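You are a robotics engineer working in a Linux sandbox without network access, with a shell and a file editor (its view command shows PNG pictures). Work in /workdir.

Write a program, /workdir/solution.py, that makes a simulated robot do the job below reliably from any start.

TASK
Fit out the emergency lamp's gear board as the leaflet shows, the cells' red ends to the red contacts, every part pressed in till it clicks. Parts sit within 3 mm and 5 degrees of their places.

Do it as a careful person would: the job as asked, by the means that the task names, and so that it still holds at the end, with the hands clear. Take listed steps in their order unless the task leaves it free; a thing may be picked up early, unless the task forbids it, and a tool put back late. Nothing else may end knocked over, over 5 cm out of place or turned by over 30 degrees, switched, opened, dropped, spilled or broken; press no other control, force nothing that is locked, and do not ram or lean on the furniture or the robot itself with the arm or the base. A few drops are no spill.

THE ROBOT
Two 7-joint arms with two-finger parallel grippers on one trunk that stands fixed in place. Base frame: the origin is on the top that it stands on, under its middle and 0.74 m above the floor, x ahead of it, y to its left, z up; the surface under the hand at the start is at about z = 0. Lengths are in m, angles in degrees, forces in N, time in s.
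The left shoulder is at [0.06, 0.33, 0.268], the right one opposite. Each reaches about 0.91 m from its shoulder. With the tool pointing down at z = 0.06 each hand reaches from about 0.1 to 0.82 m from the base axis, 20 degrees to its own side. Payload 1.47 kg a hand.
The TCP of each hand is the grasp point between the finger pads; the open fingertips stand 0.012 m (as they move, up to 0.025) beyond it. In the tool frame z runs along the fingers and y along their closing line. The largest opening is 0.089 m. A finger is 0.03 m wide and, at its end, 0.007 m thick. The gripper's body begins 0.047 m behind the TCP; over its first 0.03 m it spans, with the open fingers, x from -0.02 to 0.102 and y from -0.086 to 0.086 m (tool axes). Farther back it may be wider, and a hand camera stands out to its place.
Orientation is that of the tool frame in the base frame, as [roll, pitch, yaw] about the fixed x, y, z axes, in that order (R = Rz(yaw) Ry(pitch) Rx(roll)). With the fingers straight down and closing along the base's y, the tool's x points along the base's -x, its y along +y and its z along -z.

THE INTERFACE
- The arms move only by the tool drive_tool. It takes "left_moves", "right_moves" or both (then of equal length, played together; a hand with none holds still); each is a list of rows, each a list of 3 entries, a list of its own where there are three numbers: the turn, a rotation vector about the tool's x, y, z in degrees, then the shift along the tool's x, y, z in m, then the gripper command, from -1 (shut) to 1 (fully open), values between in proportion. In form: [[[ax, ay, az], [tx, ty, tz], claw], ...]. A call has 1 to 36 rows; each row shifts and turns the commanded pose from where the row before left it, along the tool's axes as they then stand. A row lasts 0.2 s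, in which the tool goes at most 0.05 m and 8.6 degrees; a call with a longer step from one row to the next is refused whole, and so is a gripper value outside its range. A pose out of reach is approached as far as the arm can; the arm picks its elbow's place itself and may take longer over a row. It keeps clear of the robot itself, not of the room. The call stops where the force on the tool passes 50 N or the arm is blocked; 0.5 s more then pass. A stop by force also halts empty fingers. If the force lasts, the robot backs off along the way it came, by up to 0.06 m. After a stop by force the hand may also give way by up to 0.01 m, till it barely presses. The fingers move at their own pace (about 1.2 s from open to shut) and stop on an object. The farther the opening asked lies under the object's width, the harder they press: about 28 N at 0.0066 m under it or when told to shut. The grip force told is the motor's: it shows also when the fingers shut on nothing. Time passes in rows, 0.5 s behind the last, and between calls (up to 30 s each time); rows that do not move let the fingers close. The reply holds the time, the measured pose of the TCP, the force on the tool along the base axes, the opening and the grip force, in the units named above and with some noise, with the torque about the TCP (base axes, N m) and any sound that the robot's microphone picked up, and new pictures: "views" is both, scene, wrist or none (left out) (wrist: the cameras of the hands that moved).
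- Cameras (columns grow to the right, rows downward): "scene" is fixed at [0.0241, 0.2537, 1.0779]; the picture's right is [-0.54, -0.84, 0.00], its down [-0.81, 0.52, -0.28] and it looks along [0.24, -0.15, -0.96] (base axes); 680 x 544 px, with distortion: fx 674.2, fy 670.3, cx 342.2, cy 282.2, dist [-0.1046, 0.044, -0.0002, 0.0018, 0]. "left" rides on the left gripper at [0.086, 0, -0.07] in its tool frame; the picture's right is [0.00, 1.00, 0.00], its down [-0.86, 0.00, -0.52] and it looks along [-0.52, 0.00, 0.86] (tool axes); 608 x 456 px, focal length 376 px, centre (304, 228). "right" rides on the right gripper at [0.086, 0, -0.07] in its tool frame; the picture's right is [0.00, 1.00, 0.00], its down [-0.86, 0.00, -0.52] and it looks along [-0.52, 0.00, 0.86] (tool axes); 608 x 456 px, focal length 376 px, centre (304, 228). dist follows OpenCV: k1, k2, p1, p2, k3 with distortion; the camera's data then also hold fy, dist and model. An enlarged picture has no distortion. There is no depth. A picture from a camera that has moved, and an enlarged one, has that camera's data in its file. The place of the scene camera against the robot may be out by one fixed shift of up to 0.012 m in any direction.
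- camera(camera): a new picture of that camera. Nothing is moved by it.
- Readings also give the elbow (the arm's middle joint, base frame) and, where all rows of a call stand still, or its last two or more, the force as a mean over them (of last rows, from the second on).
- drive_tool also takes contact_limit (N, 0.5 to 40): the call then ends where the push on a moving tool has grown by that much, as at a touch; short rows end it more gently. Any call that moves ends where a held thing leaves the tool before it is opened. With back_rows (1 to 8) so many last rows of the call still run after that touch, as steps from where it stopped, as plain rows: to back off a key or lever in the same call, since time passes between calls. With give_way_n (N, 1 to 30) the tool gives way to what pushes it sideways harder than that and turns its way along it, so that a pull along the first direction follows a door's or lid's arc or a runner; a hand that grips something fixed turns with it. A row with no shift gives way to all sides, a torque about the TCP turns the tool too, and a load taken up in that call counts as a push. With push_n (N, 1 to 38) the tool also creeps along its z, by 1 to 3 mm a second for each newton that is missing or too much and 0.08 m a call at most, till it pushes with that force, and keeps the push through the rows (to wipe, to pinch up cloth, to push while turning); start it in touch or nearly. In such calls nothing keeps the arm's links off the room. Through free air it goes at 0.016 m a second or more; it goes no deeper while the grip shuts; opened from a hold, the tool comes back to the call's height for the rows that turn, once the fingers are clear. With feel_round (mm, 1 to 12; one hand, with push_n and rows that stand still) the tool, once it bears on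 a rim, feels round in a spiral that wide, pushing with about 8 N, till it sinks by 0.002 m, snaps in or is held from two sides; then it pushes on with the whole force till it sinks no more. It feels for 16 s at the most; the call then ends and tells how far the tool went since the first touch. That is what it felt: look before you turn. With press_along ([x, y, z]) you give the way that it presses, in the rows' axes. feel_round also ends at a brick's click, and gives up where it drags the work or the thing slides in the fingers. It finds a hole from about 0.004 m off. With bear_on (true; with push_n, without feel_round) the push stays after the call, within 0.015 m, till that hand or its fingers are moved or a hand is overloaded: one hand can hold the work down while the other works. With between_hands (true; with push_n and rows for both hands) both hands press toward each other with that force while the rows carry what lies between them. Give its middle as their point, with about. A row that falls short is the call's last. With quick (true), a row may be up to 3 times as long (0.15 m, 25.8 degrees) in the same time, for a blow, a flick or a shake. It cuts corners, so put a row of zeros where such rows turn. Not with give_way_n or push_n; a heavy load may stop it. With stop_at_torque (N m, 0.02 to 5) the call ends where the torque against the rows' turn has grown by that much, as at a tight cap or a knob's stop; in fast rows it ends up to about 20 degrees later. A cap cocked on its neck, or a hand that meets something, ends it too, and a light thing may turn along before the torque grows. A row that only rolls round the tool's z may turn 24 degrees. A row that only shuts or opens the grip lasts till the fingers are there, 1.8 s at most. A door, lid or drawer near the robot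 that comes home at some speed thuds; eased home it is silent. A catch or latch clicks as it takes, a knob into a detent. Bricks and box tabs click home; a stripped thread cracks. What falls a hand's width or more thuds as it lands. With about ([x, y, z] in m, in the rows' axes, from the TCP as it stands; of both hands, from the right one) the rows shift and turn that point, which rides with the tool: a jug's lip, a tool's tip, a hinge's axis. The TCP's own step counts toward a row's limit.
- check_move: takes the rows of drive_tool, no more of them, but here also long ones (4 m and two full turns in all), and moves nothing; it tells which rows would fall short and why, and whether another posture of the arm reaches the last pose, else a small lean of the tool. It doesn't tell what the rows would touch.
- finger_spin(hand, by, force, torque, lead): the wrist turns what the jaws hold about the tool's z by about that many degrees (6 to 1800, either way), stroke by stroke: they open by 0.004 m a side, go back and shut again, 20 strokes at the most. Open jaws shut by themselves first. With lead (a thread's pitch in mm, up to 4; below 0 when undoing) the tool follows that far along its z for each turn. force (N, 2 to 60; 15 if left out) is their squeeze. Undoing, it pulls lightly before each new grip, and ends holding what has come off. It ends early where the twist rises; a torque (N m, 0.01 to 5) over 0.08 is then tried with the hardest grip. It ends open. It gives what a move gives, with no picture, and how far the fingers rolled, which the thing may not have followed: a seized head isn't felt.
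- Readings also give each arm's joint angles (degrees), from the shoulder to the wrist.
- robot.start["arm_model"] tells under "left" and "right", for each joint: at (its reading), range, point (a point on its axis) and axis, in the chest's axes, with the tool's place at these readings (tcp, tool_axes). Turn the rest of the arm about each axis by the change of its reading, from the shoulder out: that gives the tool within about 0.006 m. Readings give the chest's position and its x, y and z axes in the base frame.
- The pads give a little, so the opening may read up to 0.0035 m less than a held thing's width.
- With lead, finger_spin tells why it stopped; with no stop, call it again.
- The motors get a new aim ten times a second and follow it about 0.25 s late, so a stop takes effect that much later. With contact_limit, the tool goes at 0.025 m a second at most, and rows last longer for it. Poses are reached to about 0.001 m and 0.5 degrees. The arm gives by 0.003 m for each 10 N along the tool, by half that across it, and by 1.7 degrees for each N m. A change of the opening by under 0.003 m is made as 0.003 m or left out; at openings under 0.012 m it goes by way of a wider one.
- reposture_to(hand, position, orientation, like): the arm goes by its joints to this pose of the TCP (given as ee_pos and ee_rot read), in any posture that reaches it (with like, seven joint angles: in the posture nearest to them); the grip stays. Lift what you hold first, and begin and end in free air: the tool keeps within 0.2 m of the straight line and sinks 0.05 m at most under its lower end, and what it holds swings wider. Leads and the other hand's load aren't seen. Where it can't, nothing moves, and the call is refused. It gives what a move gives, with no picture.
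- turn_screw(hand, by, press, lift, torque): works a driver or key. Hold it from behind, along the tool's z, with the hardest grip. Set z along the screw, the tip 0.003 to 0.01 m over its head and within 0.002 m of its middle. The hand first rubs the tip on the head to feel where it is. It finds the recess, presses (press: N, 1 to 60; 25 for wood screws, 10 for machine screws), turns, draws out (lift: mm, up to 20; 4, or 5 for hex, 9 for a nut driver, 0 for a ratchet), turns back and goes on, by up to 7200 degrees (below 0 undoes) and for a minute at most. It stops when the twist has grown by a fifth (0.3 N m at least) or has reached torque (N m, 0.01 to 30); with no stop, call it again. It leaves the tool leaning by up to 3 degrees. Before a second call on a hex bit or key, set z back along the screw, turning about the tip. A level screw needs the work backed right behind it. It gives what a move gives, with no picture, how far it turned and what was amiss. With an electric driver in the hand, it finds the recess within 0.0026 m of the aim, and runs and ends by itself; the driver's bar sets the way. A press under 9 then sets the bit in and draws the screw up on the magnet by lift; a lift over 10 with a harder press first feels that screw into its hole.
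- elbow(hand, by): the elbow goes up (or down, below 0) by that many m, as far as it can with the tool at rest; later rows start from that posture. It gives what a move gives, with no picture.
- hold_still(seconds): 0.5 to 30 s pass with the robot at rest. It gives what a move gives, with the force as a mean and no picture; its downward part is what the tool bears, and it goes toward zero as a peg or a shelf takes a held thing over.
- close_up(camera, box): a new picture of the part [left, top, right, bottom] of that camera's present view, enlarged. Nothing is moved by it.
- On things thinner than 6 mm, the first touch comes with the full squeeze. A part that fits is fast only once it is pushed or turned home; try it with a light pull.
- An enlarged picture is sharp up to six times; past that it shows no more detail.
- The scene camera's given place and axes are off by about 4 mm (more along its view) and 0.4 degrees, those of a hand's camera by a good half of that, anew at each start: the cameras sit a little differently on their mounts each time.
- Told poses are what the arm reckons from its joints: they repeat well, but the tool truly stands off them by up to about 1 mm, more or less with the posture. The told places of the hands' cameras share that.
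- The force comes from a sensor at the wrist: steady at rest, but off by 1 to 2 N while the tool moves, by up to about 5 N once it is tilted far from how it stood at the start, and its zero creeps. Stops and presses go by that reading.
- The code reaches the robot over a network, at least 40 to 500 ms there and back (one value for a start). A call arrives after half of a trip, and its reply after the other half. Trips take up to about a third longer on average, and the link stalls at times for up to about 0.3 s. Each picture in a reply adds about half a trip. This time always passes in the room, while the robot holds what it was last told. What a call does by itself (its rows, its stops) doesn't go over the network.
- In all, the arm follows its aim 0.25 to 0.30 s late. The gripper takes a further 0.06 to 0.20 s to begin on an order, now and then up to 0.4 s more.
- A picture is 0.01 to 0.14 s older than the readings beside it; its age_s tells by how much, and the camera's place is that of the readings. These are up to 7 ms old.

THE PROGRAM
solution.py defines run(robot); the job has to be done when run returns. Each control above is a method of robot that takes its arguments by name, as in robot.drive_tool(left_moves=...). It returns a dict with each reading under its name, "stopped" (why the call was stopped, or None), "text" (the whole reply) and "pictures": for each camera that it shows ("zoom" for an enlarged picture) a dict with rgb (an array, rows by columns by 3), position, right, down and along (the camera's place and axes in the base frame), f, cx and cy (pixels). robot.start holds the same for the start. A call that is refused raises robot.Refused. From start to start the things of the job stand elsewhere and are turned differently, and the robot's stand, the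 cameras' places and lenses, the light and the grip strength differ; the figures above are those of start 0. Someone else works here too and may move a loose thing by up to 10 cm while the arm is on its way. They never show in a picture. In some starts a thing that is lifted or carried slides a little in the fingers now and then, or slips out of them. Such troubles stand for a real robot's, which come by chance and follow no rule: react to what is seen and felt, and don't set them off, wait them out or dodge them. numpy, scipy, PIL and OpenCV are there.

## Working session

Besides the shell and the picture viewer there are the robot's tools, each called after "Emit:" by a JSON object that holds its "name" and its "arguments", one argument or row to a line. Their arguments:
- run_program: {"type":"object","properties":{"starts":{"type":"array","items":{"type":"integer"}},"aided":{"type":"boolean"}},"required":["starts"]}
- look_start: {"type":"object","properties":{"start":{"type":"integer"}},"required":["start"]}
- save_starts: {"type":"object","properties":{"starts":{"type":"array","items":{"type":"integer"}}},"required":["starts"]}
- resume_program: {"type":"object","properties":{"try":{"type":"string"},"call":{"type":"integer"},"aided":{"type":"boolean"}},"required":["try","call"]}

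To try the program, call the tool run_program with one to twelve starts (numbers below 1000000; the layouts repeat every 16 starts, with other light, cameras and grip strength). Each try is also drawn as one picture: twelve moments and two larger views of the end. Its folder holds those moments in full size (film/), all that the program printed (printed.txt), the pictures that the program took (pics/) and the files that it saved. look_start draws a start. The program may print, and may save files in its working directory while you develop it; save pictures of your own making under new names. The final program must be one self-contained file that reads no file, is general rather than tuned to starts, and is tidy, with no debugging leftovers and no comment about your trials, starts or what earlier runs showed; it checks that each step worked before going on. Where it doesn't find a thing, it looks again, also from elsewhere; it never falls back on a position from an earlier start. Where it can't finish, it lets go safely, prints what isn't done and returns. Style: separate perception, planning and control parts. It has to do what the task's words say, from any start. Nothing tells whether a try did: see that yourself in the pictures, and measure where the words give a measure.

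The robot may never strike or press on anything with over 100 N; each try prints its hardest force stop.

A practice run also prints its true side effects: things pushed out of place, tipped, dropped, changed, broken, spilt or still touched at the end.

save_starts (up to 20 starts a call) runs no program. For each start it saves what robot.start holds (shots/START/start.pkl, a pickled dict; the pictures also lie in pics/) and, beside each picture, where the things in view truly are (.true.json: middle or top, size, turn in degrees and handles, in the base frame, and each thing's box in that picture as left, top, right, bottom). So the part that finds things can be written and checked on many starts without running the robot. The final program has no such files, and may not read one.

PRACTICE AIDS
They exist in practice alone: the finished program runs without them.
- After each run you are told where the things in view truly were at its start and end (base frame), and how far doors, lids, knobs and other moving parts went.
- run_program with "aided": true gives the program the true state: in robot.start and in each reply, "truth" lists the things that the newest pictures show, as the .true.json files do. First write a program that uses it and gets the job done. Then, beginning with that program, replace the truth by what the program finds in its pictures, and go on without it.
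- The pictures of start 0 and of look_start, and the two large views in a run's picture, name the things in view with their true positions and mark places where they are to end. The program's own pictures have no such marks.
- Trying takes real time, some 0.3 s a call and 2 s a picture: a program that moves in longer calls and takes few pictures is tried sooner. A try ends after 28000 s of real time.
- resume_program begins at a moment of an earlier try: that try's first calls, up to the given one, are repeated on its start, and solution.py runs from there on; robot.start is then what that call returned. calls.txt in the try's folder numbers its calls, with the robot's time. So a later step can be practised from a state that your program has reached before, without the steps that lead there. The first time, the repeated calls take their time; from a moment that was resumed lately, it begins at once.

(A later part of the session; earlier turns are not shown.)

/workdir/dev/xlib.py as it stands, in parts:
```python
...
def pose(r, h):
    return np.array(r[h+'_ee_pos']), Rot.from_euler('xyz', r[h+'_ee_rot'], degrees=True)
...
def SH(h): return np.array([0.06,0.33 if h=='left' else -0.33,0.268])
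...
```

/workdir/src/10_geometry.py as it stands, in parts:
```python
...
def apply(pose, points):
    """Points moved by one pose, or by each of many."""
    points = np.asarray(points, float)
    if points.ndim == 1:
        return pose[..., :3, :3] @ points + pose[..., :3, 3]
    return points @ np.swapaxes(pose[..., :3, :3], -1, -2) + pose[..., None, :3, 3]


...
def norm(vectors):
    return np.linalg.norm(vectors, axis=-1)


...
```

Emit:
{"name": "run_program", "arguments": {
  "starts": [14],
  "aided": true
}}

```text
start 14: the program ran to its end; ended at 302 s after 240 calls; force stops 0; side effects: none; picture: runs/009_start14/film.png
truly, at the start (base frame, m): gear board middle [0.38, 0.031, 0.022], turned -96.0 degrees; charger module middle [0.394, -0.312, 0.019], turned -92.0 degrees; plug-in relay middle [0.399, -0.197, 0.019], turned -91.0 degrees; plug-in relay middle [0.323, -0.334, 0.019], turned -94.0 degrees; mains fuse middle [0.33, -0.2, 0.016], turned -90.0 degrees; battery fuse middle [0.26, -0.27, 0.016], turned -95.0 degrees; narrow terminal block middle [0.255, -0.333, 0.015], turned -88.0 degrees; medium terminal block middle [0.326, -0.268, 0.015], turned -97.0 degrees; wide terminal block middle [0.261, -0.198, 0.015], turned -87.0 degrees; battery cell middle [0.47, 0.228, 0.009], turned -12.0 degrees; battery cell middle [0.076, 0.187, 0.009], turned -67.0 degrees; battery cell middle [0.176, 0.024, 0.009], turned -2.0 degrees; cell clamp bar middle [0.471, 0.34, 0.005], turned -93.0 degrees; test button cap middle [0.306, 0.433, 0.007], turned 9.0 degrees; leaflet middle [0.608, -0.036, 0.133], turned -90.0 degrees; component tray middle [0.326, -0.264, 0.006], turned -92.0 degrees
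truly, at the end (base frame, m): gear board middle [0.38, 0.032, 0.022], turned -96.0 degrees; charger module middle [0.422, 0.015, 0.027], turned -96.0 degrees; plug-in relay middle [0.416, -0.038, 0.027], turned -97.0 degrees; mains fuse middle [0.381, 0.032, 0.024], turned -96.0 degrees; battery fuse middle [0.26, -0.27, 0.016], turned -95.0 degrees; narrow terminal block middle [0.327, -0.06, 0.023], turned -99.0 degrees; wide terminal block middle [0.26, -0.198, 0.015], turned -87.0 degrees; battery cell middle [0.388, 0.107, 0.024], turned -96.0 degrees; battery cell middle [0.076, 0.187, 0.009], turned -67.0 degrees; battery cell middle [0.176, 0.024, 0.009], turned -2.0 degrees; cell clamp bar middle [0.388, 0.107, 0.038], turned -96.0 degrees; test button cap middle [0.382, -0.082, 0.019], turned 68.0 degrees; component tray middle [0.326, -0.264, 0.006], turned -92.0 degrees; leaflet middle [0.608, -0.036, 0.133], turned -90.0 degrees; cell rack middle [0.31, 0.265, 0.005], turned -90.0 degrees
ool changed by as much as was asked; the commanded pose now lies on the row's line, as far along as the tool got {"right joints allow a turn about the tool's z of": [30.0, -310.0]}
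touch >> ["right joints allow a turn about the tool's z of: [30.0, -310.0]", "stopped in row 9 (right hand): the force on the tool changed by as much as was asked; the commanded pose now lies on the row's line, as far along as the tool got"]
push right 288.8 [0.3276, -0.0609, 0.0514] [179.7, 0.2, -95.8] F [0.2, 1.8, 3.5] w 0.016 27.9 q [42.4, 2.9, 2.7, 147.5, 0.5, 29.7, 140.4] None {"right joints allow a turn about the tool's z of": [30.0, -310.0]}
push >> ["right joints allow a turn about the tool's z of: [30.0, -310.0]"]
push right 290.5 [0.3277, -0.0606, 0.0511] [179.7, 0.2, -95.8] F [-0.9, 0.8, 6.8] w 0.016 27.3 q [42.4, 3.0, 2.7, 147.5, 0.5, 29.5, 140.3] None {"right joints allow a turn about the tool's z of": [30.0, -310.0]}
push >> ["right joints allow a turn about the tool's z of: [30.0, -310.0]"]
push right 292.2 [0.3277, -0.0605, 0.051] [179.7, 0.2, -95.8] F [-2.7, -0.5, 11.6] w 0.016 27.8 q [42.4, 3.0, 2.7, 147.4, 0.4, 29.6, 140.5] None {"right joints allow a turn about the tool's z of": [30.0, -320.0]}
push >> ["right joints allow a turn about the tool's z of: [30.0, -320.0]"]
push right 293.8 [0.3276, -0.0605, 0.051] [179.7, 0.1, -95.8] F [-4.2, -2.3, 16.6] w 0.016 27.2 q [42.4, 3.1, 2.7, 147.4, 0.4, 29.6, 140.6] None {"right joints allow a turn about the tool's z of": [30.0, -320.0]}
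push >> ["right joints allow a turn about the tool's z of: [30.0, -320.0]"]
push right 295.5 [0.3276, -0.0604, 0.0509] [179.7, 0.1, -95.8] F [-6.1, -3.7, 21.7] w 0.016 27.8 q [42.4, 3.1, 2.7, 147.4, 0.3, 29.6, 140.6] None {"right joints allow a turn about the tool's z of": [30.0, -320.0]}
push >> ["right joints allow a turn about the tool's z of: [30.0, -320.0]"]
ease right 297.6 [0.3277, -0.0602, 0.051] [179.7, 0.2, -95.8] F [-2.7, -0.6, 11.8] w 0.016 28.0 q [42.4, 3.1, 2.7, 147.4, 0.4, 29.6, 140.5] None {"right joints allow a turn about the tool's z of": [30.0, -320.0]}
grip right 299.2 [0.3276, -0.0604, 0.0509] [179.6, 0.1, -95.8] F [0.0, -0.1, 0.3] w 0.0229 0.1 q [42.3, 3.1, 2.7, 147.4, 0.5, 29.7, 140.4] None {"right joints allow a turn about the tool's z of": [30.0, -310.0]}
go right 300.5 [0.3255, -0.062, 0.122] [-179.8, 0.4, -95.7] F [0.1, 0.1, 0.3] w 0.0229 0.1 q [41.9, -8.5, 3.3, 145.4, 0.9, 42.7, 140.3] None {"right joints allow a turn about the tool's z of": [30.0, -320.0]}
```

```bash
cd /workdir && sed -E 's/q \[[^]]*\]//; s/\{"(left|right) joints allow[^}]*\}//; s/"(left|right) joints allow[^"]*",? ?//' runs/009_start14/printed.txt | grep -v ">> \[\]" | cut -c1-230 | grep -v -E "^(  want|settle)" | head -150; cat runs/009_start14/printed.txt | grep -i -m3 sound
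```

```text
rep right 1.9 [0.2996, -0.3605, 0.3495] [-179.9, 0.0, -179.9] F [0.2, 0.1, -0.2] w 0.0888 0.1  None {}
rep left 4.5 [0.4697, 0.2274, 0.098] [-180.0, 0.0, 168.0] F [-0.3, 0.7, 0.0] w 0.0888 0.1  None {}
grip left 6.4 [0.4697, 0.2275, 0.098] [-180.0, 0.1, 168.0] F [-0.1, 0.7, 0.3] w 0.034 0.1  None 
go left 8.8 [0.4703, 0.2283, 0.0281] [-180.0, 0.1, 168.0] F [-0.5, 0.6, 0.4] w 0.034 0.0  None 
grip left 13.7 [0.4697, 0.2274, 0.0282] [-179.7, -0.4, 168.0] F [-0.3, 0.6, 0.3] w 0.0181 27.7  None 
go left 15.6 [0.4698, 0.2278, 0.119] [179.6, -0.1, 168.0] F [-0.1, 0.1, -0.4] w 0.0181 27.7  None 
rep left 23.4 [0.3874, 0.1063, 0.1121] [-180.0, -0.1, 83.8] F [0.1, 0.8, -0.5] w 0.0181 28.1  None {}
go left 24.8 [0.3887, 0.1068, 0.0643] [179.9, 0.3, 84.2] F [-0.4, 0.6, -0.1] w 0.0181 27.8  None 
SEAT z 0.0422
touch left 30.3 [0.3879, 0.1068, 0.049] [179.9, 0.3, 83.7] F [-0.2, 0.1, -1.0] w 0.0181 28.0  stopped in row 7 (left hand): the force on the tool changed by as much as was asked; the commanded pose now lies on the row's line, as f
touch >> ["stopped in row 7 (left hand): the force on the tool changed by as much as was asked; the commanded pose now lies on the row's line, as far along as the tool got"]
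push left 33.0 [0.3878, 0.1068, 0.049] [179.9, 0.3, 83.7] F [-1.8, 1.2, 3.0] w 0.0181 27.6  None 
push left 34.7 [0.3879, 0.1068, 0.0485] [179.9, 0.3, 83.7] F [-3.5, 2.4, 6.9] w 0.0181 28.5  None 
push left 36.4 [0.388, 0.1068, 0.048] [179.9, 0.3, 83.7] F [-5.0, 3.4, 9.9] w 0.0181 27.9  None 
push left 38.0 [0.388, 0.1066, 0.0445] [179.9, 0.3, 83.7] F [-4.0, 2.8, 8.1] w 0.0181 27.7  None 
push left 39.7 [0.3881, 0.1066, 0.043] [179.9, 0.3, 83.7] F [-4.3, 3.1, 10.4] w 0.0181 27.7  None 
push >> ['heard: snap']
ease left 41.8 [0.3881, 0.1066, 0.043] [179.9, 0.2, 83.7] F [-0.6, 0.6, 0.7] w 0.0181 27.7  None 
grip left 43.0 [0.3881, 0.1066, 0.0431] [179.9, 0.2, 84.0] F [-0.4, 0.3, 0.4] w 0.0248 0.1  None 
go left 44.3 [0.3873, 0.1069, 0.1225] [179.8, 0.2, 84.0] F [0.2, 0.5, 0.2] w 0.0248 0.1  None 
rep left 47.8 [0.4707, 0.3402, 0.097] [-179.9, -0.1, 177.1] F [0.2, 0.3, -0.1] w 0.0248 0.1  None {}
grip left 49.2 [0.4707, 0.3397, 0.0969] [-180.0, -0.2, 177.0] F [0.1, 0.3, 0.0] w 0.0315 0.1  None 
go left 51.7 [0.4717, 0.3409, 0.0263] [179.8, 0.1, 177.0] F [-0.3, 0.6, 0.0] w 0.0315 0.0  None 
grip left 56.5 [0.4714, 0.3398, 0.0275] [-179.5, -0.1, 177.1] F [-0.3, 0.4, -0.2] w 0.016 27.3  None 
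go left 58.8 [0.4704, 0.3398, 0.1166] [179.8, 0.1, 177.0] F [0.2, 0.5, -0.1] w 0.016 28.0  None 
rep left 66.6 [0.3879, 0.1069, 0.1304] [-179.9, 0.0, 174.1] F [-0.3, 0.5, -0.1] w 0.016 28.3  None {}
go left 68.1 [0.3875, 0.1067, 0.0824] [-179.9, 0.0, 174.1] F [-0.1, 0.5, 0.1] w 0.016 28.0  None 
SEAT z 0.0605
touch left 74.0 [0.3881, 0.1063, 0.0624] [-179.9, 0.0, 174.1] F [0.3, 0.7, 1.3] w 0.016 27.6  stopped in row 9 (left hand): the force on the tool changed by as much as was asked; the commanded pose now lies on the row's line, as f
touch >> ["stopped in row 9 (left hand): the force on the tool changed by as much as was asked; the commanded pose now lies on the row's line, as far along as the tool got"]
push left 76.7 [0.3882, 0.1061, 0.0624] [-179.9, 0.1, 174.0] F [-0.9, 2.1, 5.4] w 0.016 28.2  None 
push left 78.3 [0.3882, 0.106, 0.0623] [-179.9, 0.3, 173.9] F [-0.8, 2.2, 8.7] w 0.016 27.9  None 
push left 80.0 [0.3884, 0.1059, 0.0622] [-179.8, 0.3, 173.9] F [-1.8, 3.4, 13.3] w 0.016 28.0  None 
push left 81.7 [0.3885, 0.1063, 0.0611] [-179.8, 0.1, 173.9] F [-3.6, 5.2, 16.4] w 0.016 27.6  None 
push >> ['heard: snap']
push left 83.4 [0.3885, 0.1063, 0.0611] [-179.9, 0.1, 174.0] F [-5.9, 7.6, 21.5] w 0.016 28.4  None 
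ease left 85.4 [0.3885, 0.1063, 0.0611] [-179.9, 0.1, 174.0] F [-2.0, 4.5, 11.9] w 0.016 27.9  None 
grip left 87.1 [0.3883, 0.1063, 0.0609] [-179.9, 0.1, 174.0] F [0.1, 0.7, 0.1] w 0.0229 0.0  None 
go left 88.3 [0.3865, 0.1071, 0.1359] [-179.8, 0.2, 174.0] F [0.3, 0.8, 0.2] w 0.0229 0.0  None 
rep left 96.3 [0.3054, 0.4333, 0.0991] [179.9, 0.1, 179.9] F [-0.3, 0.5, 0.5] w 0.0229 0.1  None {}
grip left 97.6 [0.3055, 0.4332, 0.0991] [179.9, 0.1, 179.8] F [-0.5, 0.5, 0.2] w 0.0319 0.1  None 
go left 100.1 [0.3061, 0.4322, 0.0293] [180.0, -0.2, -179.7] F [0.1, 0.8, 0.1] w 0.0319 0.2  None 
grip left 104.9 [0.3055, 0.4331, 0.029] [179.9, 0.3, -179.7] F [-0.3, 0.6, 0.1] w 0.0155 28.1  None 
go left 106.7 [0.3059, 0.4335, 0.119] [-179.8, 0.1, 179.8] F [-0.3, 0.8, 0.1] w 0.0155 28.2  None 
rep left 114.4 [0.3693, -0.0664, 0.1166] [-179.9, 0.0, 174.0] F [-0.3, 0.6, 0.5] w 0.0155 27.8  None {}
go left 115.9 [0.3702, -0.0651, 0.0692] [-179.9, 0.0, 174.1] F [-0.6, 0.5, 0.5] w 0.0155 27.8  None 
SEAT z 0.046700000000000005
touch left 121.6 [0.3708, -0.0665, 0.0533] [-179.9, 0.0, 174.1] F [-0.4, 0.7, 1.1] w 0.0155 27.7  stopped in row 8 (left hand): the force on the tool changed by as much as was asked; the commanded pose now lies on the row's line, 
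touch >> ["stopped in row 8 (left hand): the force on the tool changed by as much as was asked; the commanded pose now lies on the row's line, as far along as the tool got"]
push left 124.4 [0.3705, -0.0666, 0.0531] [-179.9, 0.0, 174.1] F [-0.5, 1.1, 4.3] w 0.0155 27.6  None 
push left 126.1 [0.3709, -0.067, 0.053] [-179.8, 0.1, 174.1] F [-0.6, 0.7, 7.3] w 0.0155 27.5  None 
push left 127.8 [0.3714, -0.0678, 0.0532] [-179.7, 0.2, 174.1] F [-0.2, 1.1, 10.7] w 0.0155 28.0  None 
push left 129.5 [0.3717, -0.0685, 0.053] [-179.8, 0.4, 174.1] F [-0.6, 0.8, 13.4] w 0.0155 28.1  None 
push left 131.2 [0.3729, -0.069, 0.0524] [-179.8, 0.5, 174.1] F [0.1, 1.3, 14.3] w 0.0155 27.8  None 
ease left 133.3 [0.3727, -0.0688, 0.0525] [-179.7, 0.5, 174.1] F [2.1, -1.2, 7.6] w 0.0155 28.0  None 
grip left 135.4 [0.3722, -0.0685, 0.0526] [-179.8, 0.4, 174.1] F [-0.5, 0.6, 0.6] w 0.0229 0.0  None 
go left 136.8 [0.3679, -0.0633, 0.1211] [179.7, -0.2, 174.0] F [-0.1, 0.5, 0.0] w 0.0229 0.1  None 
rep left 140.2 [0.2999, 0.3608, 0.35] [-179.9, 0.2, -179.9] F [-0.6, 0.7, 0.4] w 0.0229 0.0  None {}
rep right 146.0 [0.3939, -0.3116, 0.11] [-180.0, -0.2, -92.0] F [0.2, -0.2, 0.2] w 0.0888 0.0  None {}
grip right 147.9 [0.3939, -0.3116, 0.1101] [-180.0, -0.2, -91.9] F [0.1, -0.1, 0.3] w 0.0403 0.1  None 
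go right 150.4 [0.3937, -0.3124, 0.0401] [180.0, 0.2, -91.9] F [0.2, -0.1, 0.2] w 0.0403 0.1  None 
grip right 155.2 [0.3945, -0.3117, 0.04] [-179.8, -0.2, -92.4] F [0.2, -0.4, 0.2] w 0.0239 27.5  None 
go right 156.8 [0.3938, -0.312, 0.1307] [179.7, 0.0, -91.9] F [0.2, -0.5, -0.2] w 0.0239 28.0  None 
rep right 160.6 [0.422, 0.0138, 0.1172] [179.9, 0.2, -96.0] F [-0.2, -0.3, -0.4] w 0.0239 28.3  None {}
go right 162.8 [0.4219, 0.0153, 0.0691] [-179.7, -0.3, -96.0] F [0.0, -0.4, -0.1] w 0.0239 27.7  None 
SEAT z 0.0472
touch right 168.4 [0.4212, 0.0143, 0.0514] [-180.0, 0.2, -96.0] F [-0.5, 0.7, -0.6] w 0.0239 28.1  stopped in row 8 (right hand): the force on the tool changed by as much as was asked; the commanded pose now lies on the row's line
touch >> ["stopped in row 8 (right hand): the force on the tool changed by as much as was asked; the commanded pose now lies on the row's line, as far along as the tool got"]
push right 171.2 [0.4211, 0.0145, 0.0503] [-180.0, 0.1, -96.0] F [-0.5, 0.6, -0.4] w 0.0239 27.8  None 
push right 172.8 [0.4214, 0.0144, 0.0485] [-180.0, 0.2, -96.0] F [-1.1, 2.0, 1.1] w 0.0239 27.7  None 
push right 174.5 [0.4214, 0.0146, 0.0483] [-179.9, 0.0, -96.1] F [-2.1, 0.0, 4.3] w 0.0239 27.8  None 
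push right 176.2 [0.4215, 0.0147, 0.0483] [180.0, 0.1, -96.1] F [-4.2, -0.4, 8.5] w 0.0239 28.0  None 
push right 177.8 [0.4215, 0.0148, 0.0482] [180.0, 0.1, -96.1] F [-5.6, -2.0, 12.5] w 0.0239 27.8  None 
ease right 179.9 [0.4215, 0.0148, 0.0483] [180.0, 0.1, -96.1] F [-2.7, 0.9, 4.8] w 0.0239 28.3  None 
grip right 181.6 [0.4214, 0.0145, 0.0483] [180.0, 0.1, -96.1] F [-0.2, -0.4, 0.1] w 0.0309 0.1  None 
go right 182.9 [0.4225, 0.0145, 0.124] [-179.9, 0.1, -96.0] F [-0.1, -0.6, -0.5] w 0.0309 0.0  None 
rep right 186.4 [0.3992, -0.1956, 0.1098] [-179.8, 0.1, -91.2] F [0.0, -0.2, 0.0] w 0.0309 0.1  None {}
grip right 188.8 [0.3984, -0.1971, 0.1095] [-179.9, 0.1, -91.2] F [0.0, -0.1, -0.2] w 0.034 0.1  None 
go right 191.3 [0.3993, -0.1968, 0.0407] [179.7, 0.0, -90.7] F [-0.2, -0.2, 0.4] w 0.034 0.1  None 
grip right 196.1 [0.3991, -0.1968, 0.0396] [179.8, 0.0, -90.7] F [-0.1, -0.2, 0.4] w 0.0172 27.8  None 
go right 197.8 [0.3986, -0.1967, 0.13] [-179.8, -0.4, -91.3] F [-0.1, -0.1, -0.2] w 0.0172 27.7  None 
rep right 200.4 [0.4162, -0.0383, 0.1165] [179.9, -0.1, -95.6] F [0.2, -0.1, -0.3] w 0.0172 28.0  None {}
go right 201.9 [0.4161, -0.0405, 0.0699] [-179.9, 0.1, -96.4] F [-0.1, -0.1, 0.1] w 0.0172 28.3  None 
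SEAT z 0.0472
touch right 207.7 [0.416, -0.0392, 0.0514] [-179.9, 0.1, -95.9] F [-0.2, 0.1, 0.4] w 0.0168 27.5  stopped in row 9 (right hand): the force on the tool changed by as much as was asked; the commanded pose now lies on the row's line,
touch >> ["stopped in row 9 (right hand): the force on the tool changed by as much as was asked; the commanded pose now lies on the row's line, as far along as the tool got"]
push right 210.5 [0.4161, -0.0393, 0.0514] [-179.9, 0.1, -95.8] F [-2.2, 0.6, 4.4] w 0.0168 28.1  None 
push right 212.2 [0.4161, -0.0392, 0.0514] [-179.9, 0.1, -95.9] F [-4.2, -0.6, 8.8] w 0.0168 28.1  None 
push right 213.8 [0.4162, -0.0391, 0.0513] [-179.9, 0.0, -95.9] F [-5.6, -1.8, 13.2] w 0.0168 27.9  None 
push right 215.5 [0.4161, -0.039, 0.0512] [-179.9, -0.1, -95.9] F [-7.6, -3.5, 17.7] w 0.0168 27.6  None 
push right 217.2 [0.4161, -0.0389, 0.0512] [-179.9, -0.1, -95.9] F [-9.6, -4.8, 22.1] w 0.0168 27.8  None 
ease right 219.6 [0.4161, -0.0388, 0.0511] [-179.9, 0.0, -95.9] F [-6.1, -2.0, 13.3] w 0.0168 28.0  None 
grip right 221.3 [0.416, -0.039, 0.051] [-179.9, 0.1, -95.9] F [0.0, 0.0, 0.3] w 0.0239 0.1  None 
go right 222.5 [0.4159, -0.0408, 0.1213] [-179.8, 0.2, -95.9] F [-0.1, -0.1, -0.1] w 0.0239 0.1  None 
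rep right 225.3 [0.3292, -0.2004, 0.1098] [-179.8, -0.1, -90.1] F [-0.3, -0.2, -0.3] w 0.0239 0.1  None {}
grip right 226.6 [0.3302, -0.2001, 0.1106] [-180.0, 0.0, -90.1] F [-0.3, -0.2, 0.0] w 0.03 0.1  None 
go right 229.3 [0.3297, -0.1998, 0.0397] [179.9, 0.0, -90.1] F [0.3, -0.1, 0.2] w 0.03 0.0  None 
grip right 234.3 [0.3312, -0.2005, 0.0405] [180.0, 0.0, -89.6] F [-0.1, 0.0, 0.2] w 0.0141 27.9  None 
go right 236.0 [0.3288, -0.2002, 0.1302] [180.0, 0.0, -90.1] F [0.1, -0.1, 0.3] w 0.0141 27.5  None 
rep right 238.7 [0.3807, 0.0313, 0.1167] [179.9, 0.1, -95.8] F [0.0, -0.7, 0.0] w 0.0141 27.5  None {}
go right 240.2 [0.3794, 0.0304, 0.0697] [179.9, 0.0, -96.3] F [-0.2, -0.2, 0.1] w 0.0141 28.1  None 
SEAT z 0.0472
touch right 246.0 [0.3801, 0.0318, 0.0491] [-179.8, 0.0, -96.1] F [0.3, -0.4, 0.4] w 0.0141 28.7  stopped in row 9 (right hand): the force on the tool changed by as much as was asked; the commanded pose now lies on the row's line,
touch >> ["stopped in row 9 (right hand): the force on the tool changed by as much as was asked; the commanded pose now lies on the row's line, as far along as the tool got"]
push right 248.8 [0.3801, 0.032, 0.049] [-179.8, -0.1, -96.1] F [-1.1, -1.7, 4.6] w 0.0141 27.8  None 
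push right 250.4 [0.3802, 0.0322, 0.0489] [-179.9, -0.1, -96.1] F [-2.7, -3.3, 8.9] w 0.0141 27.8  None 
push right 252.1 [0.3802, 0.0322, 0.0489] [-179.9, -0.1, -96.1] F [-4.2, -5.2, 13.5] w 0.0141 28.0  None 
push right 253.8 [0.3803, 0.0322, 0.0488] [-179.9, -0.1, -96.1] F [-5.8, -5.7, 17.0] w 0.0141 28.8  None 
push right 255.5 [0.3803, 0.0323, 0.0488] [-179.9, -0.2, -96.1] F [-7.3, -8.8, 22.0] w 0.0141 28.2  None 
ease right 257.5 [0.3802, 0.0322, 0.0489] [-179.8, 0.0, -96.1] F [-2.9, -2.9, 12.1] w 0.0141 27.8  None 
grip right 259.4 [0.3802, 0.032, 0.0489] [-179.8, -0.1, -96.1] F [0.0, -0.3, 0.3] w 0.0208 0.1  None 
go right 260.7 [0.3797, 0.0305, 0.121] [179.9, 0.0, -96.1] F [-0.1, -0.4, -0.2] w 0.0208 0.0  None 
rep right 264.1 [0.2545, -0.3333, 0.1094] [-179.9, 0.1, -88.2] F [0.1, -0.1, 0.4] w 0.0208 0.1  None {}
grip right 265.3 [0.2549, -0.3329, 0.1107] [-180.0, 0.0, -88.2] F [0.0, -0.2, 0.3] w 0.0319 0.2  None 
go right 268.8 [0.2547, -0.3331, 0.0395] [179.9, -0.2, -87.8] F [-0.2, -0.1, 0.3] w 0.0319 0.1  None 
grip right 273.8 [0.2561, -0.3337, 0.0397] [179.9, 0.3, -88.3] F [-0.2, -0.3, 0.3] w 0.016 28.0  None 
go right 275.4 [0.2535, -0.3324, 0.1309] [-179.8, 0.3, -87.8] F [-0.2, -0.3, 0.3] w 0.016 27.5  None 
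rep right 279.0 [0.3264, -0.061, 0.117] [180.0, -0.1, -96.2] F [-0.3, -0.2, 0.4] w 0.016 27.7  None {}
go right 280.5 [0.3264, -0.0618, 0.0696] [-179.9, 0.0, -95.7] F [-0.1, -0.2, 0.1] w 0.016 27.6  None 
SEAT z 0.0472
touch right 286.1 [0.3273, -0.0607, 0.0516] [-179.9, 0.0, -95.7] F [0.5, -0.1, 1.0] w 0.016 27.8  stopped in row 9 (right hand): the force on the tool changed by as much as was asked; the commanded pose now lies on the row's line,
touch >> ["stopped in row 9 (right hand): the force on the tool changed by as much as was asked; the commanded pose now lies on the row's line, as far along as the tool got"]
push right 288.8 [0.3276, -0.0609, 0.0514] [179.7, 0.2, -95.8] F [0.2, 1.8, 3.5] w 0.016 27.9  None 
push right 290.5 [0.3277, -0.0606, 0.0511] [179.7, 0.2, -95.8] F [-0.9, 0.8, 6.8] w 0.016 27.3  None 
push right 292.2 [0.3277, -0.0605, 0.051] [179.7, 0.2, -95.8] F [-2.7, -0.5, 11.6] w 0.016 27.8  None 
push right 293.8 [0.3276, -0.0605, 0.051] [179.7, 0.1, -95.8] F [-4.2, -2.3, 16.6] w 0.016 27.2  None 
push right 295.5 [0.3276, -0.0604, 0.0509] [179.7, 0.1, -95.8] F [-6.1, -3.7, 21.7] w 0.016 27.8  None 
ease right 297.6 [0.3277, -0.0602, 0.051] [179.7, 0.2, -95.8] F [-2.7, -0.6, 11.8] w 0.016 28.0  None 
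grip right 299.2 [0.3276, -0.0604, 0.0509] [179.6, 0.1, -95.8] F [0.0, -0.1, 0.3] w 0.0229 0.1  None 
go right 300.5 [0.3255, -0.062, 0.122] [-179.8, 0.4, -95.7] F [0.1, 0.1, 0.3] w 0.0229 0.1  None 
```

```bash
cd /workdir && cat > dev/show.py <<'E'
import sys,pickle,cv2,numpy as np
L=pickle.load(open('/workdir/data/'+sys.argv[1],'rb')); pat=sys.argv[2].split(','); cols=int(sys.argv[3]); w=int(sys.argv[4])
z=[]
for i,(t,h,r) in enumerate(L):
    if r.get('pictures') and any(all(q in t+'$' for q in p.split('&')) for p in pat):
        p=list(r['pictures'].values())[0]; im=cv2.resize(p['rgb'][:,:,::-1],(w,w*3//4),interpolation=cv2.INTER_AREA); cv2.putText(im,f'{i} {t}',(4,16),0,0.5,(0,255,255),1); z.append(im)
while len(z)%cols: z.append(z[0]*0)
cv2.imwrite('/workdir/pics/'+(sys.argv[5] if len(sys.argv)>5 else 'a')+'.png',np.vstack([np.hstack(z[i:i+cols]) for i in range(0,len(z),cols)]))
E
python3 dev/show.py phys14.pkl 'battery cell&z$' 4 456 a; python3 dev/show.py phys14.pkl 'bar&z$,cap&z$' 4 456 b
```

```text
(no output)
```

View /workdir/pics/a.png

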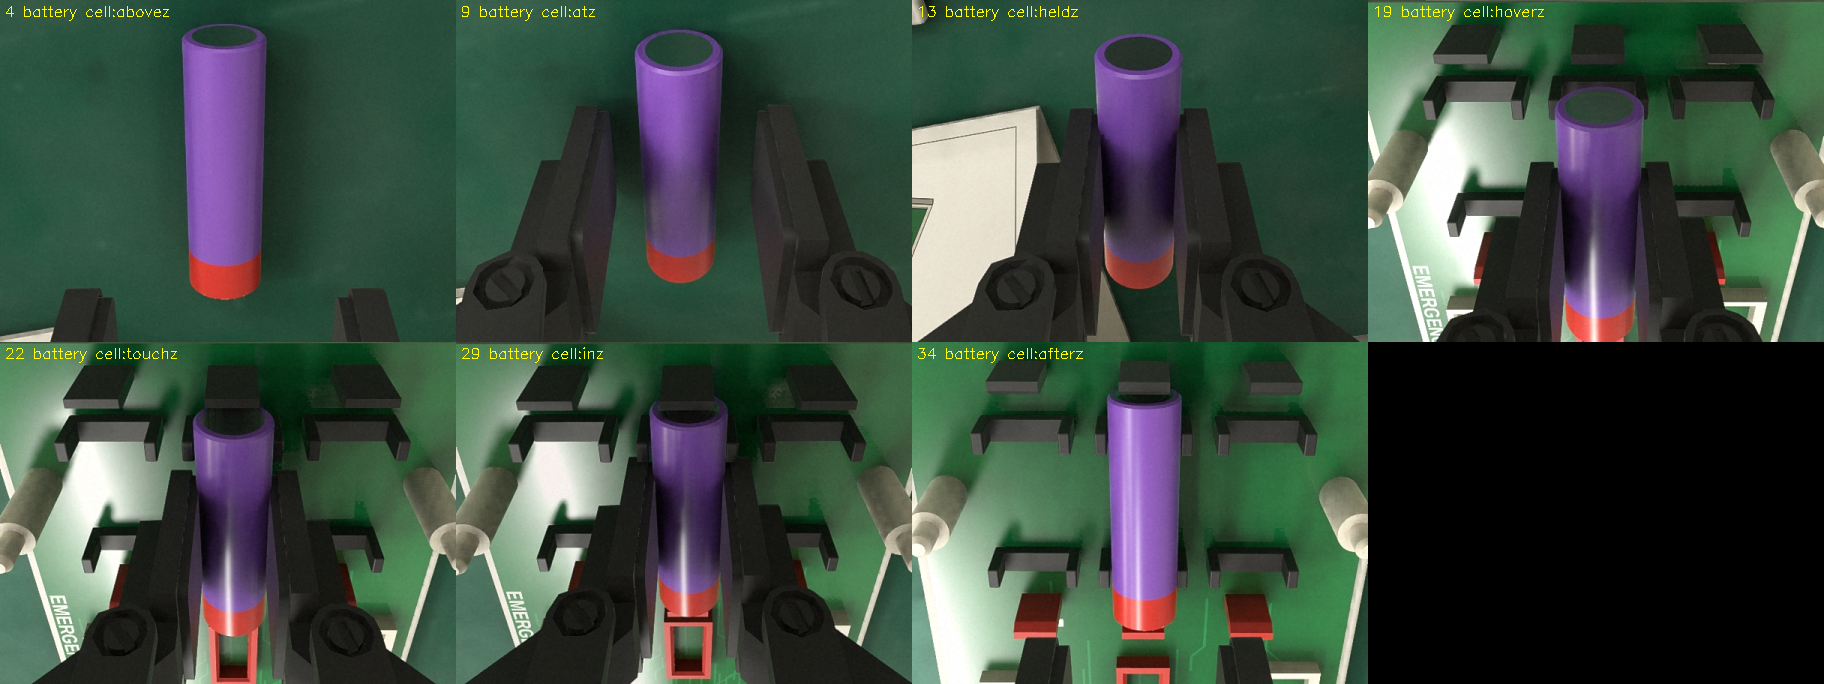

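View /workdir/pics/b.png

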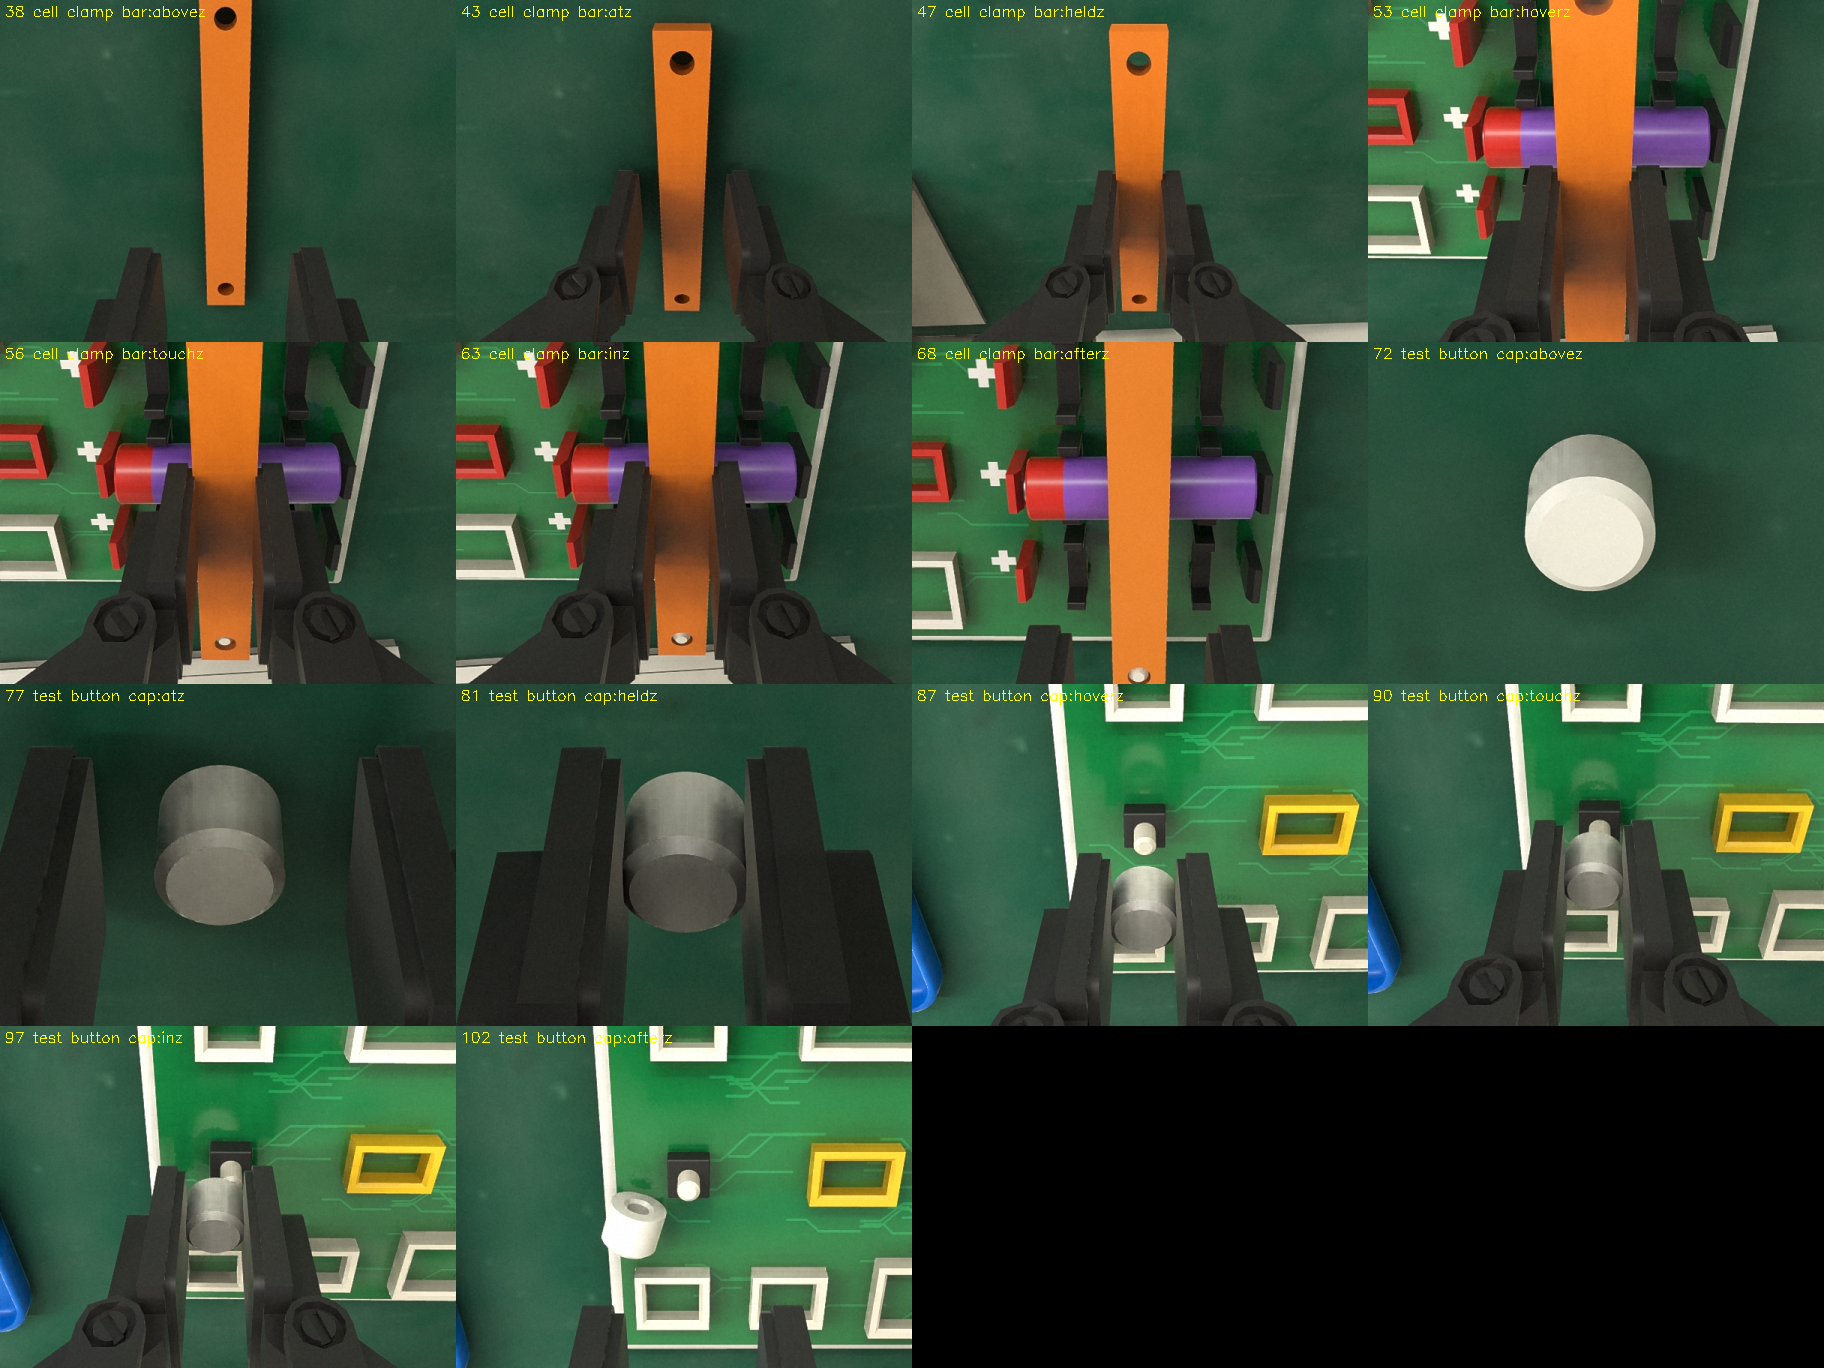

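```bash
cd /workdir && python3 dev/show.py phys14.pkl 'charger&touchz,charger&inz,charger&afterz,relay&touchz,relay&inz,relay&afterz,fuse&touchz,fuse&inz,fuse&afterz,narrow&touchz,narrow&inz,narrow&afterz' 3 560 a; sed -n '120,215p' runs/009_start14/calls.txt | cut -c1-150 | grep -n -E "contact_limit" ; head -3 runs/009_start14/calls.txt | cut -c1-300; grep contact_limit runs/009_start14/calls.txt | cut -c1-40
```

```text
1 1.9 s reposture_to
2 4.5 s reposture_to
3 6.4 s drive_tool
```

View /workdir/pics/a.png

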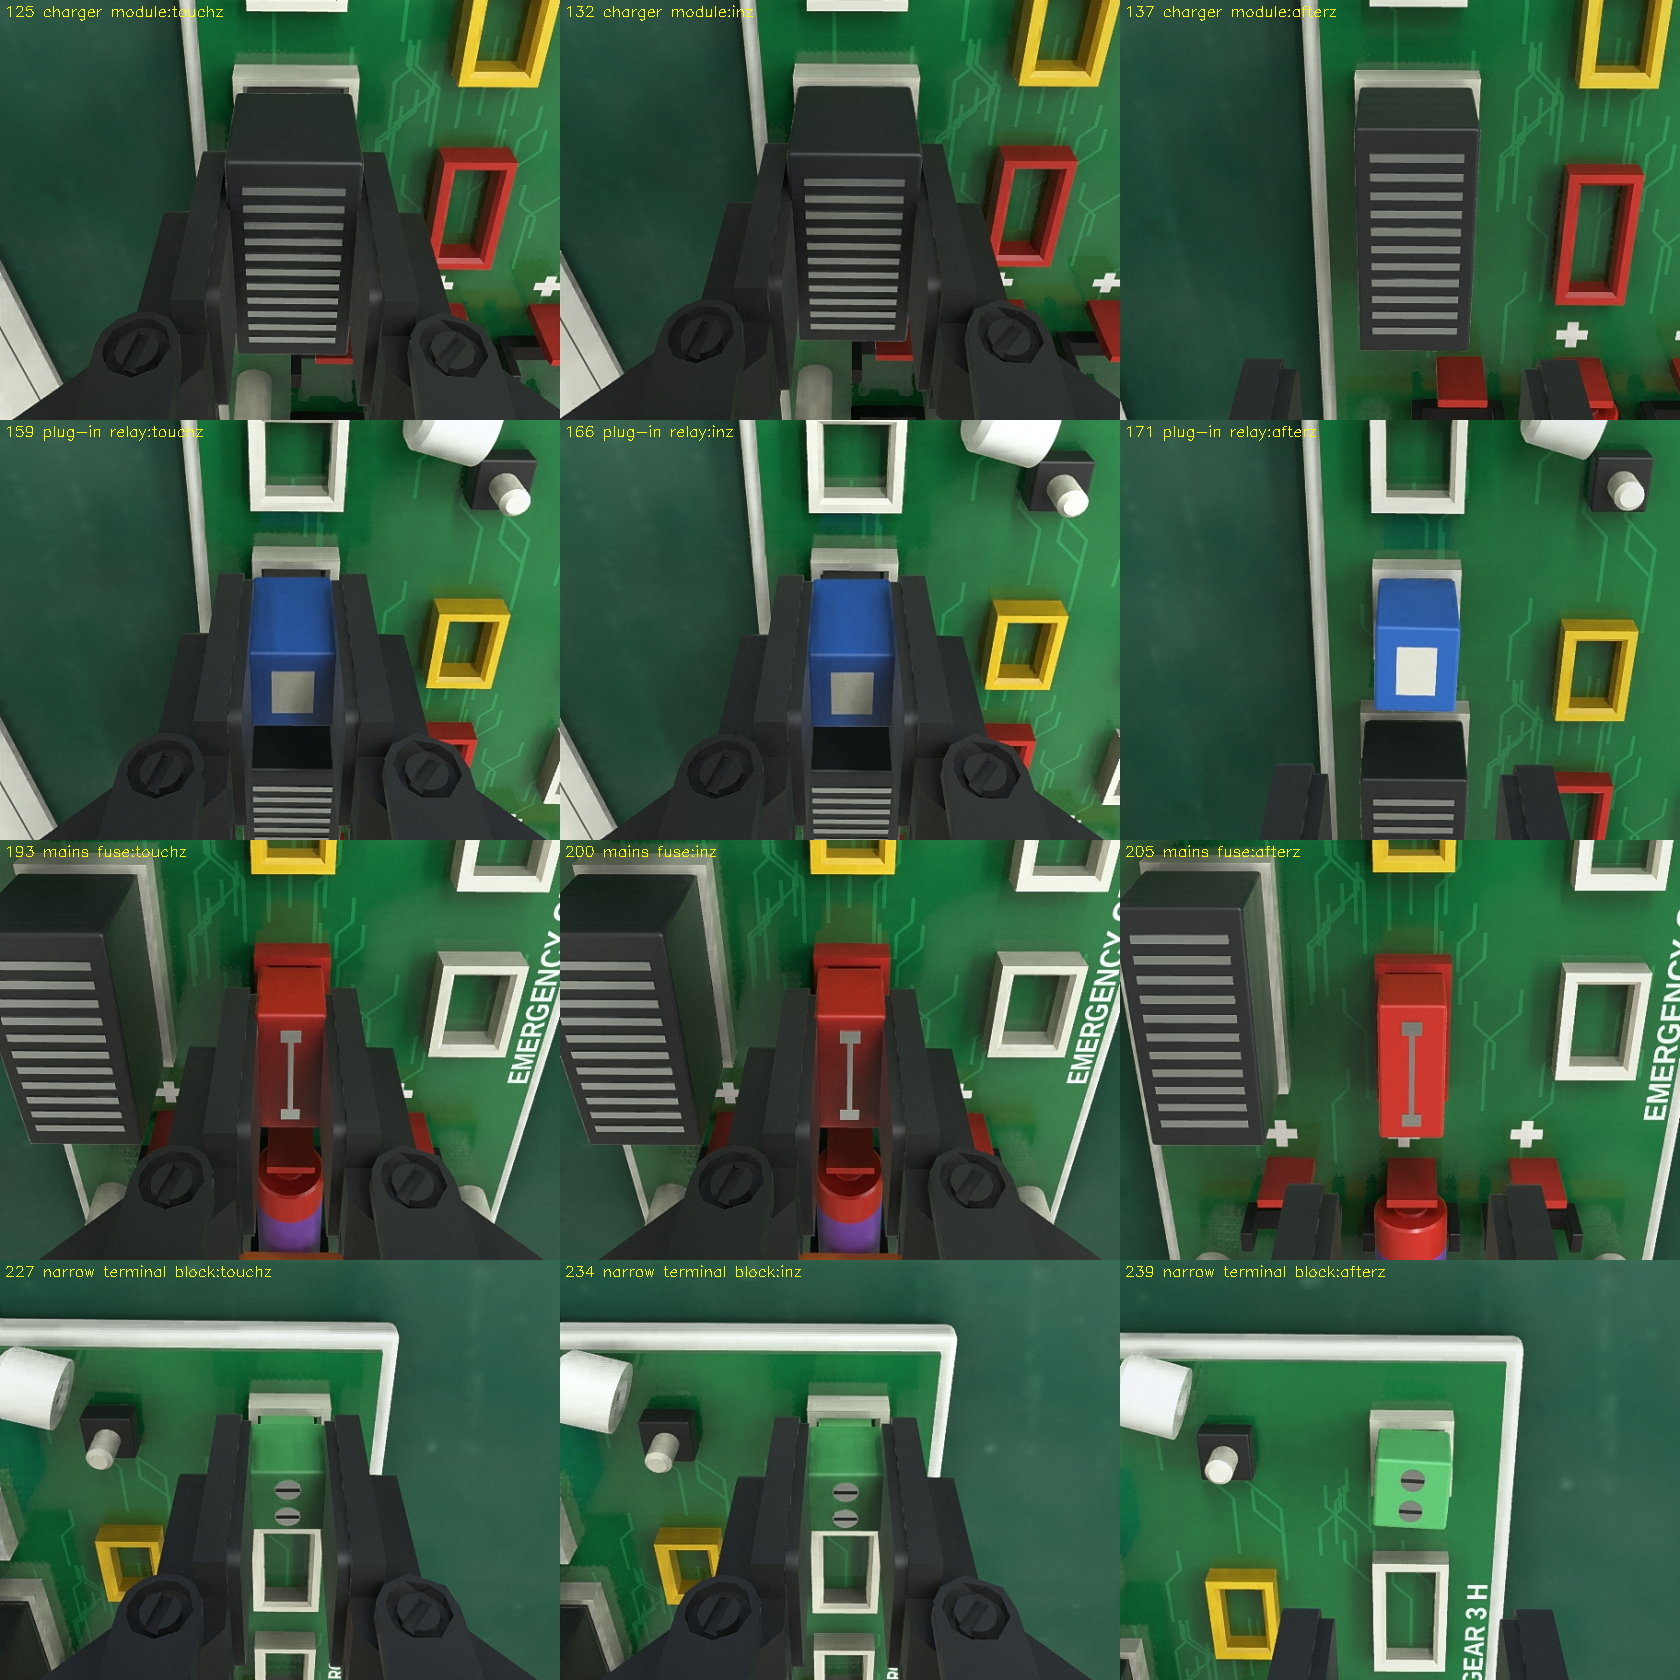

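```bash
cd /workdir && cat > solution.py <<'E'
import sys; sys.path.insert(0,'/workdir/dev')
from xlib import *
Z=[[0,0,0],[0,0,0],-1]
def run(robot):
    h='right'
    def do(tag,rows,**kw):
        r=robot.drive_tool(**{h+'_moves':rows},**kw)
        print(tag,kw,r['time_s'],r[h+'_ee_pos'],r[h+'_ee_rot'],r[h+'_contact_force'],r[h+'_torque'],r['stopped'],{k:v for k,v in r.items() if not k.startswith(('left','right','chest','text','pictures','truth','time_s','stopped'))},[l for l in r['text'].split('\n') if not l.startswith(('left','right','chest','time_s','truth'))])
    do('still',[Z]*2)
    for n in (6,12,18,24,30,36):
        do('push',[Z]*3,push_n=n,give_way_n=1)
    do('still',[Z]*2)
E
```

```text
(no output)
```

Emit:
{"name": "resume_program", "arguments": {
  "try": "009_start14",
  "call": 194,
  "aided": true
}}

```text
start 14: the program ran to its end; ended at 259 s after 8 calls; force stops 0; side effects: gear fuse mains is still touched; picture: runs/010_start14/film.png
truly, at the start (base frame, m): gear board middle [0.38, 0.031, 0.022], turned -96.0 degrees; charger module middle [0.394, -0.312, 0.019], turned -92.0 degrees; plug-in relay middle [0.399, -0.197, 0.019], turned -91.0 degrees; plug-in relay middle [0.323, -0.334, 0.019], turned -94.0 degrees; mains fuse middle [0.33, -0.2, 0.016], turned -90.0 degrees; battery fuse middle [0.26, -0.27, 0.016], turned -95.0 degrees; narrow terminal block middle [0.255, -0.333, 0.015], turned -88.0 degrees; medium terminal block middle [0.326, -0.268, 0.015], turned -97.0 degrees; wide terminal block middle [0.261, -0.198, 0.015], turned -87.0 degrees; battery cell middle [0.47, 0.228, 0.009], turned -12.0 degrees; battery cell middle [0.076, 0.187, 0.009], turned -67.0 degrees; battery cell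 middle [0.176, 0.024, 0.009], turned -2.0 degrees; cell clamp bar middle [0.471, 0.34, 0.005], turned -93.0 degrees; test button cap middle [0.306, 0.433, 0.007], turned 9.0 degrees; leaflet middle [0.608, -0.036, 0.133], turned -90.0 degrees; component tray middle [0.326, -0.264, 0.006], turned -92.0 degrees
truly, at the end (base frame, m): gear board middle [0.38, 0.032, 0.022], turned -96.0 degrees; charger module middle [0.422, 0.015, 0.027], turned -96.0 degrees; plug-in relay middle [0.416, -0.038, 0.027], turned -97.0 degrees; mains fuse middle [0.38, 0.032, 0.023], turned -96.0 degrees; wide terminal block middle [0.26, -0.198, 0.015], turned -87.0 degrees; battery cell middle [0.388, 0.106, 0.024], turned -96.0 degrees; battery cell middle [0.076, 0.187, 0.009], turned -67.0 degrees; battery cell middle [0.176, 0.024, 0.009], turned -2.0 degrees; cell clamp bar middle [0.388, 0.106, 0.038], turned -96.0 degrees; leaflet middle [0.608, -0.036, 0.133], turned -90.0 degrees; cell rack middle [0.31, 0.265, 0.005], turned -90.0 degrees; component tray middle [0.326, -0.264, 0.006], turned -92.0 degrees
still {} 248.4 [0.3801, 0.0317, 0.0489] [-179.8, 0.0, -96.1] [0.4, -0.3, 0.2] [0.06, 0.08, 0.0] None {} []
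push {'push_n': 6, 'give_way_n': 1} 249.8 [0.38, 0.0318, 0.0488] [-179.8, 0.1, -96.1] [-0.6, -0.7, 5.4] [0.05, 0.11, 0.0] None {} []
push {'push_n': 12, 'give_way_n': 1} 251.4 [0.38, 0.0319, 0.0487] [-179.7, 0.1, -96.1] [-1.8, -2.8, 12.8] [-0.04, 0.13, 0.0] None {} []
push {'push_n': 18, 'give_way_n': 1} 252.8 [0.38, 0.0318, 0.0486] [-179.6, 0.3, -96.1] [-2.6, -2.8, 17.6] [-0.07, 0.15, -0.01] None {} []
push {'push_n': 24, 'give_way_n': 1} 254.3 [0.3796, 0.0315, 0.0476] [-179.5, 0.4, -96.1] [-2.4, -2.7, 22.4] [-0.16, 0.18, -0.03] None {'heard': 'snap'} ['heard: snap']
push {'push_n': 30, 'give_way_n': 1} 255.8 [0.3795, 0.0314, 0.0475] [-179.2, 0.6, -96.1] [-1.6, -1.8, 27.8] [-0.25, 0.13, -0.02] None {} []
push {'push_n': 36, 'give_way_n': 1} 257.3 [0.3794, 0.0312, 0.0473] [-178.9, 1.0, -96.1] [-1.0, -1.6, 33.7] [-0.16, 0.11, 0.0] None {} []
still {} 258.6 [0.3795, 0.0313, 0.0471] [-179.2, 1.0, -96.1] [-0.9, -1.5, 33.2] [-0.16, 0.06, 0.0] None {} []
```

```bash
cd /workdir && cat > solution.py <<'E'
import sys; sys.path.insert(0,'/workdir/dev')
from xlib import *
Z=[[0,0,0],[0,0,0],-1]
def run(robot):
    h='right' if robot.start['time_s']>140 else 'left'
    def do(tag,rows,**kw):
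        r=robot.drive_tool(**{h+'_moves':rows},**kw)
        print(tag,kw,r['time_s'],r[h+'_ee_pos'],r[h+'_ee_rot'],r[h+'_contact_force'],r['stopped'],{k:v for k,v in r.items() if not k.startswith(('left','right','chest','text','pictures','truth','time_s','stopped'))})
        return r
    do('still',[Z]*2)
    r=do('feel',[Z]*3,push_n=12,feel_round=3)
    r=do('still',[Z]*2)
    u=np.array(r[h+'_ee_pos'])-SH(h); u[2]=0; u/=np.linalg.norm(u)
    for k in range(8):
        p,R=pose(r,h); F=np.array(r[h+'_contact_force']); F[2]=0
        d=np.array([0,0,-0.003])-0.0012*u+F/5000
        r=do('push',[[[0,0,0],R.inv().apply(d).tolist(),-1]]+[Z]*2)
        if r[h+'_contact_force'][2]>32: break
E
```

```text
(no output)
```

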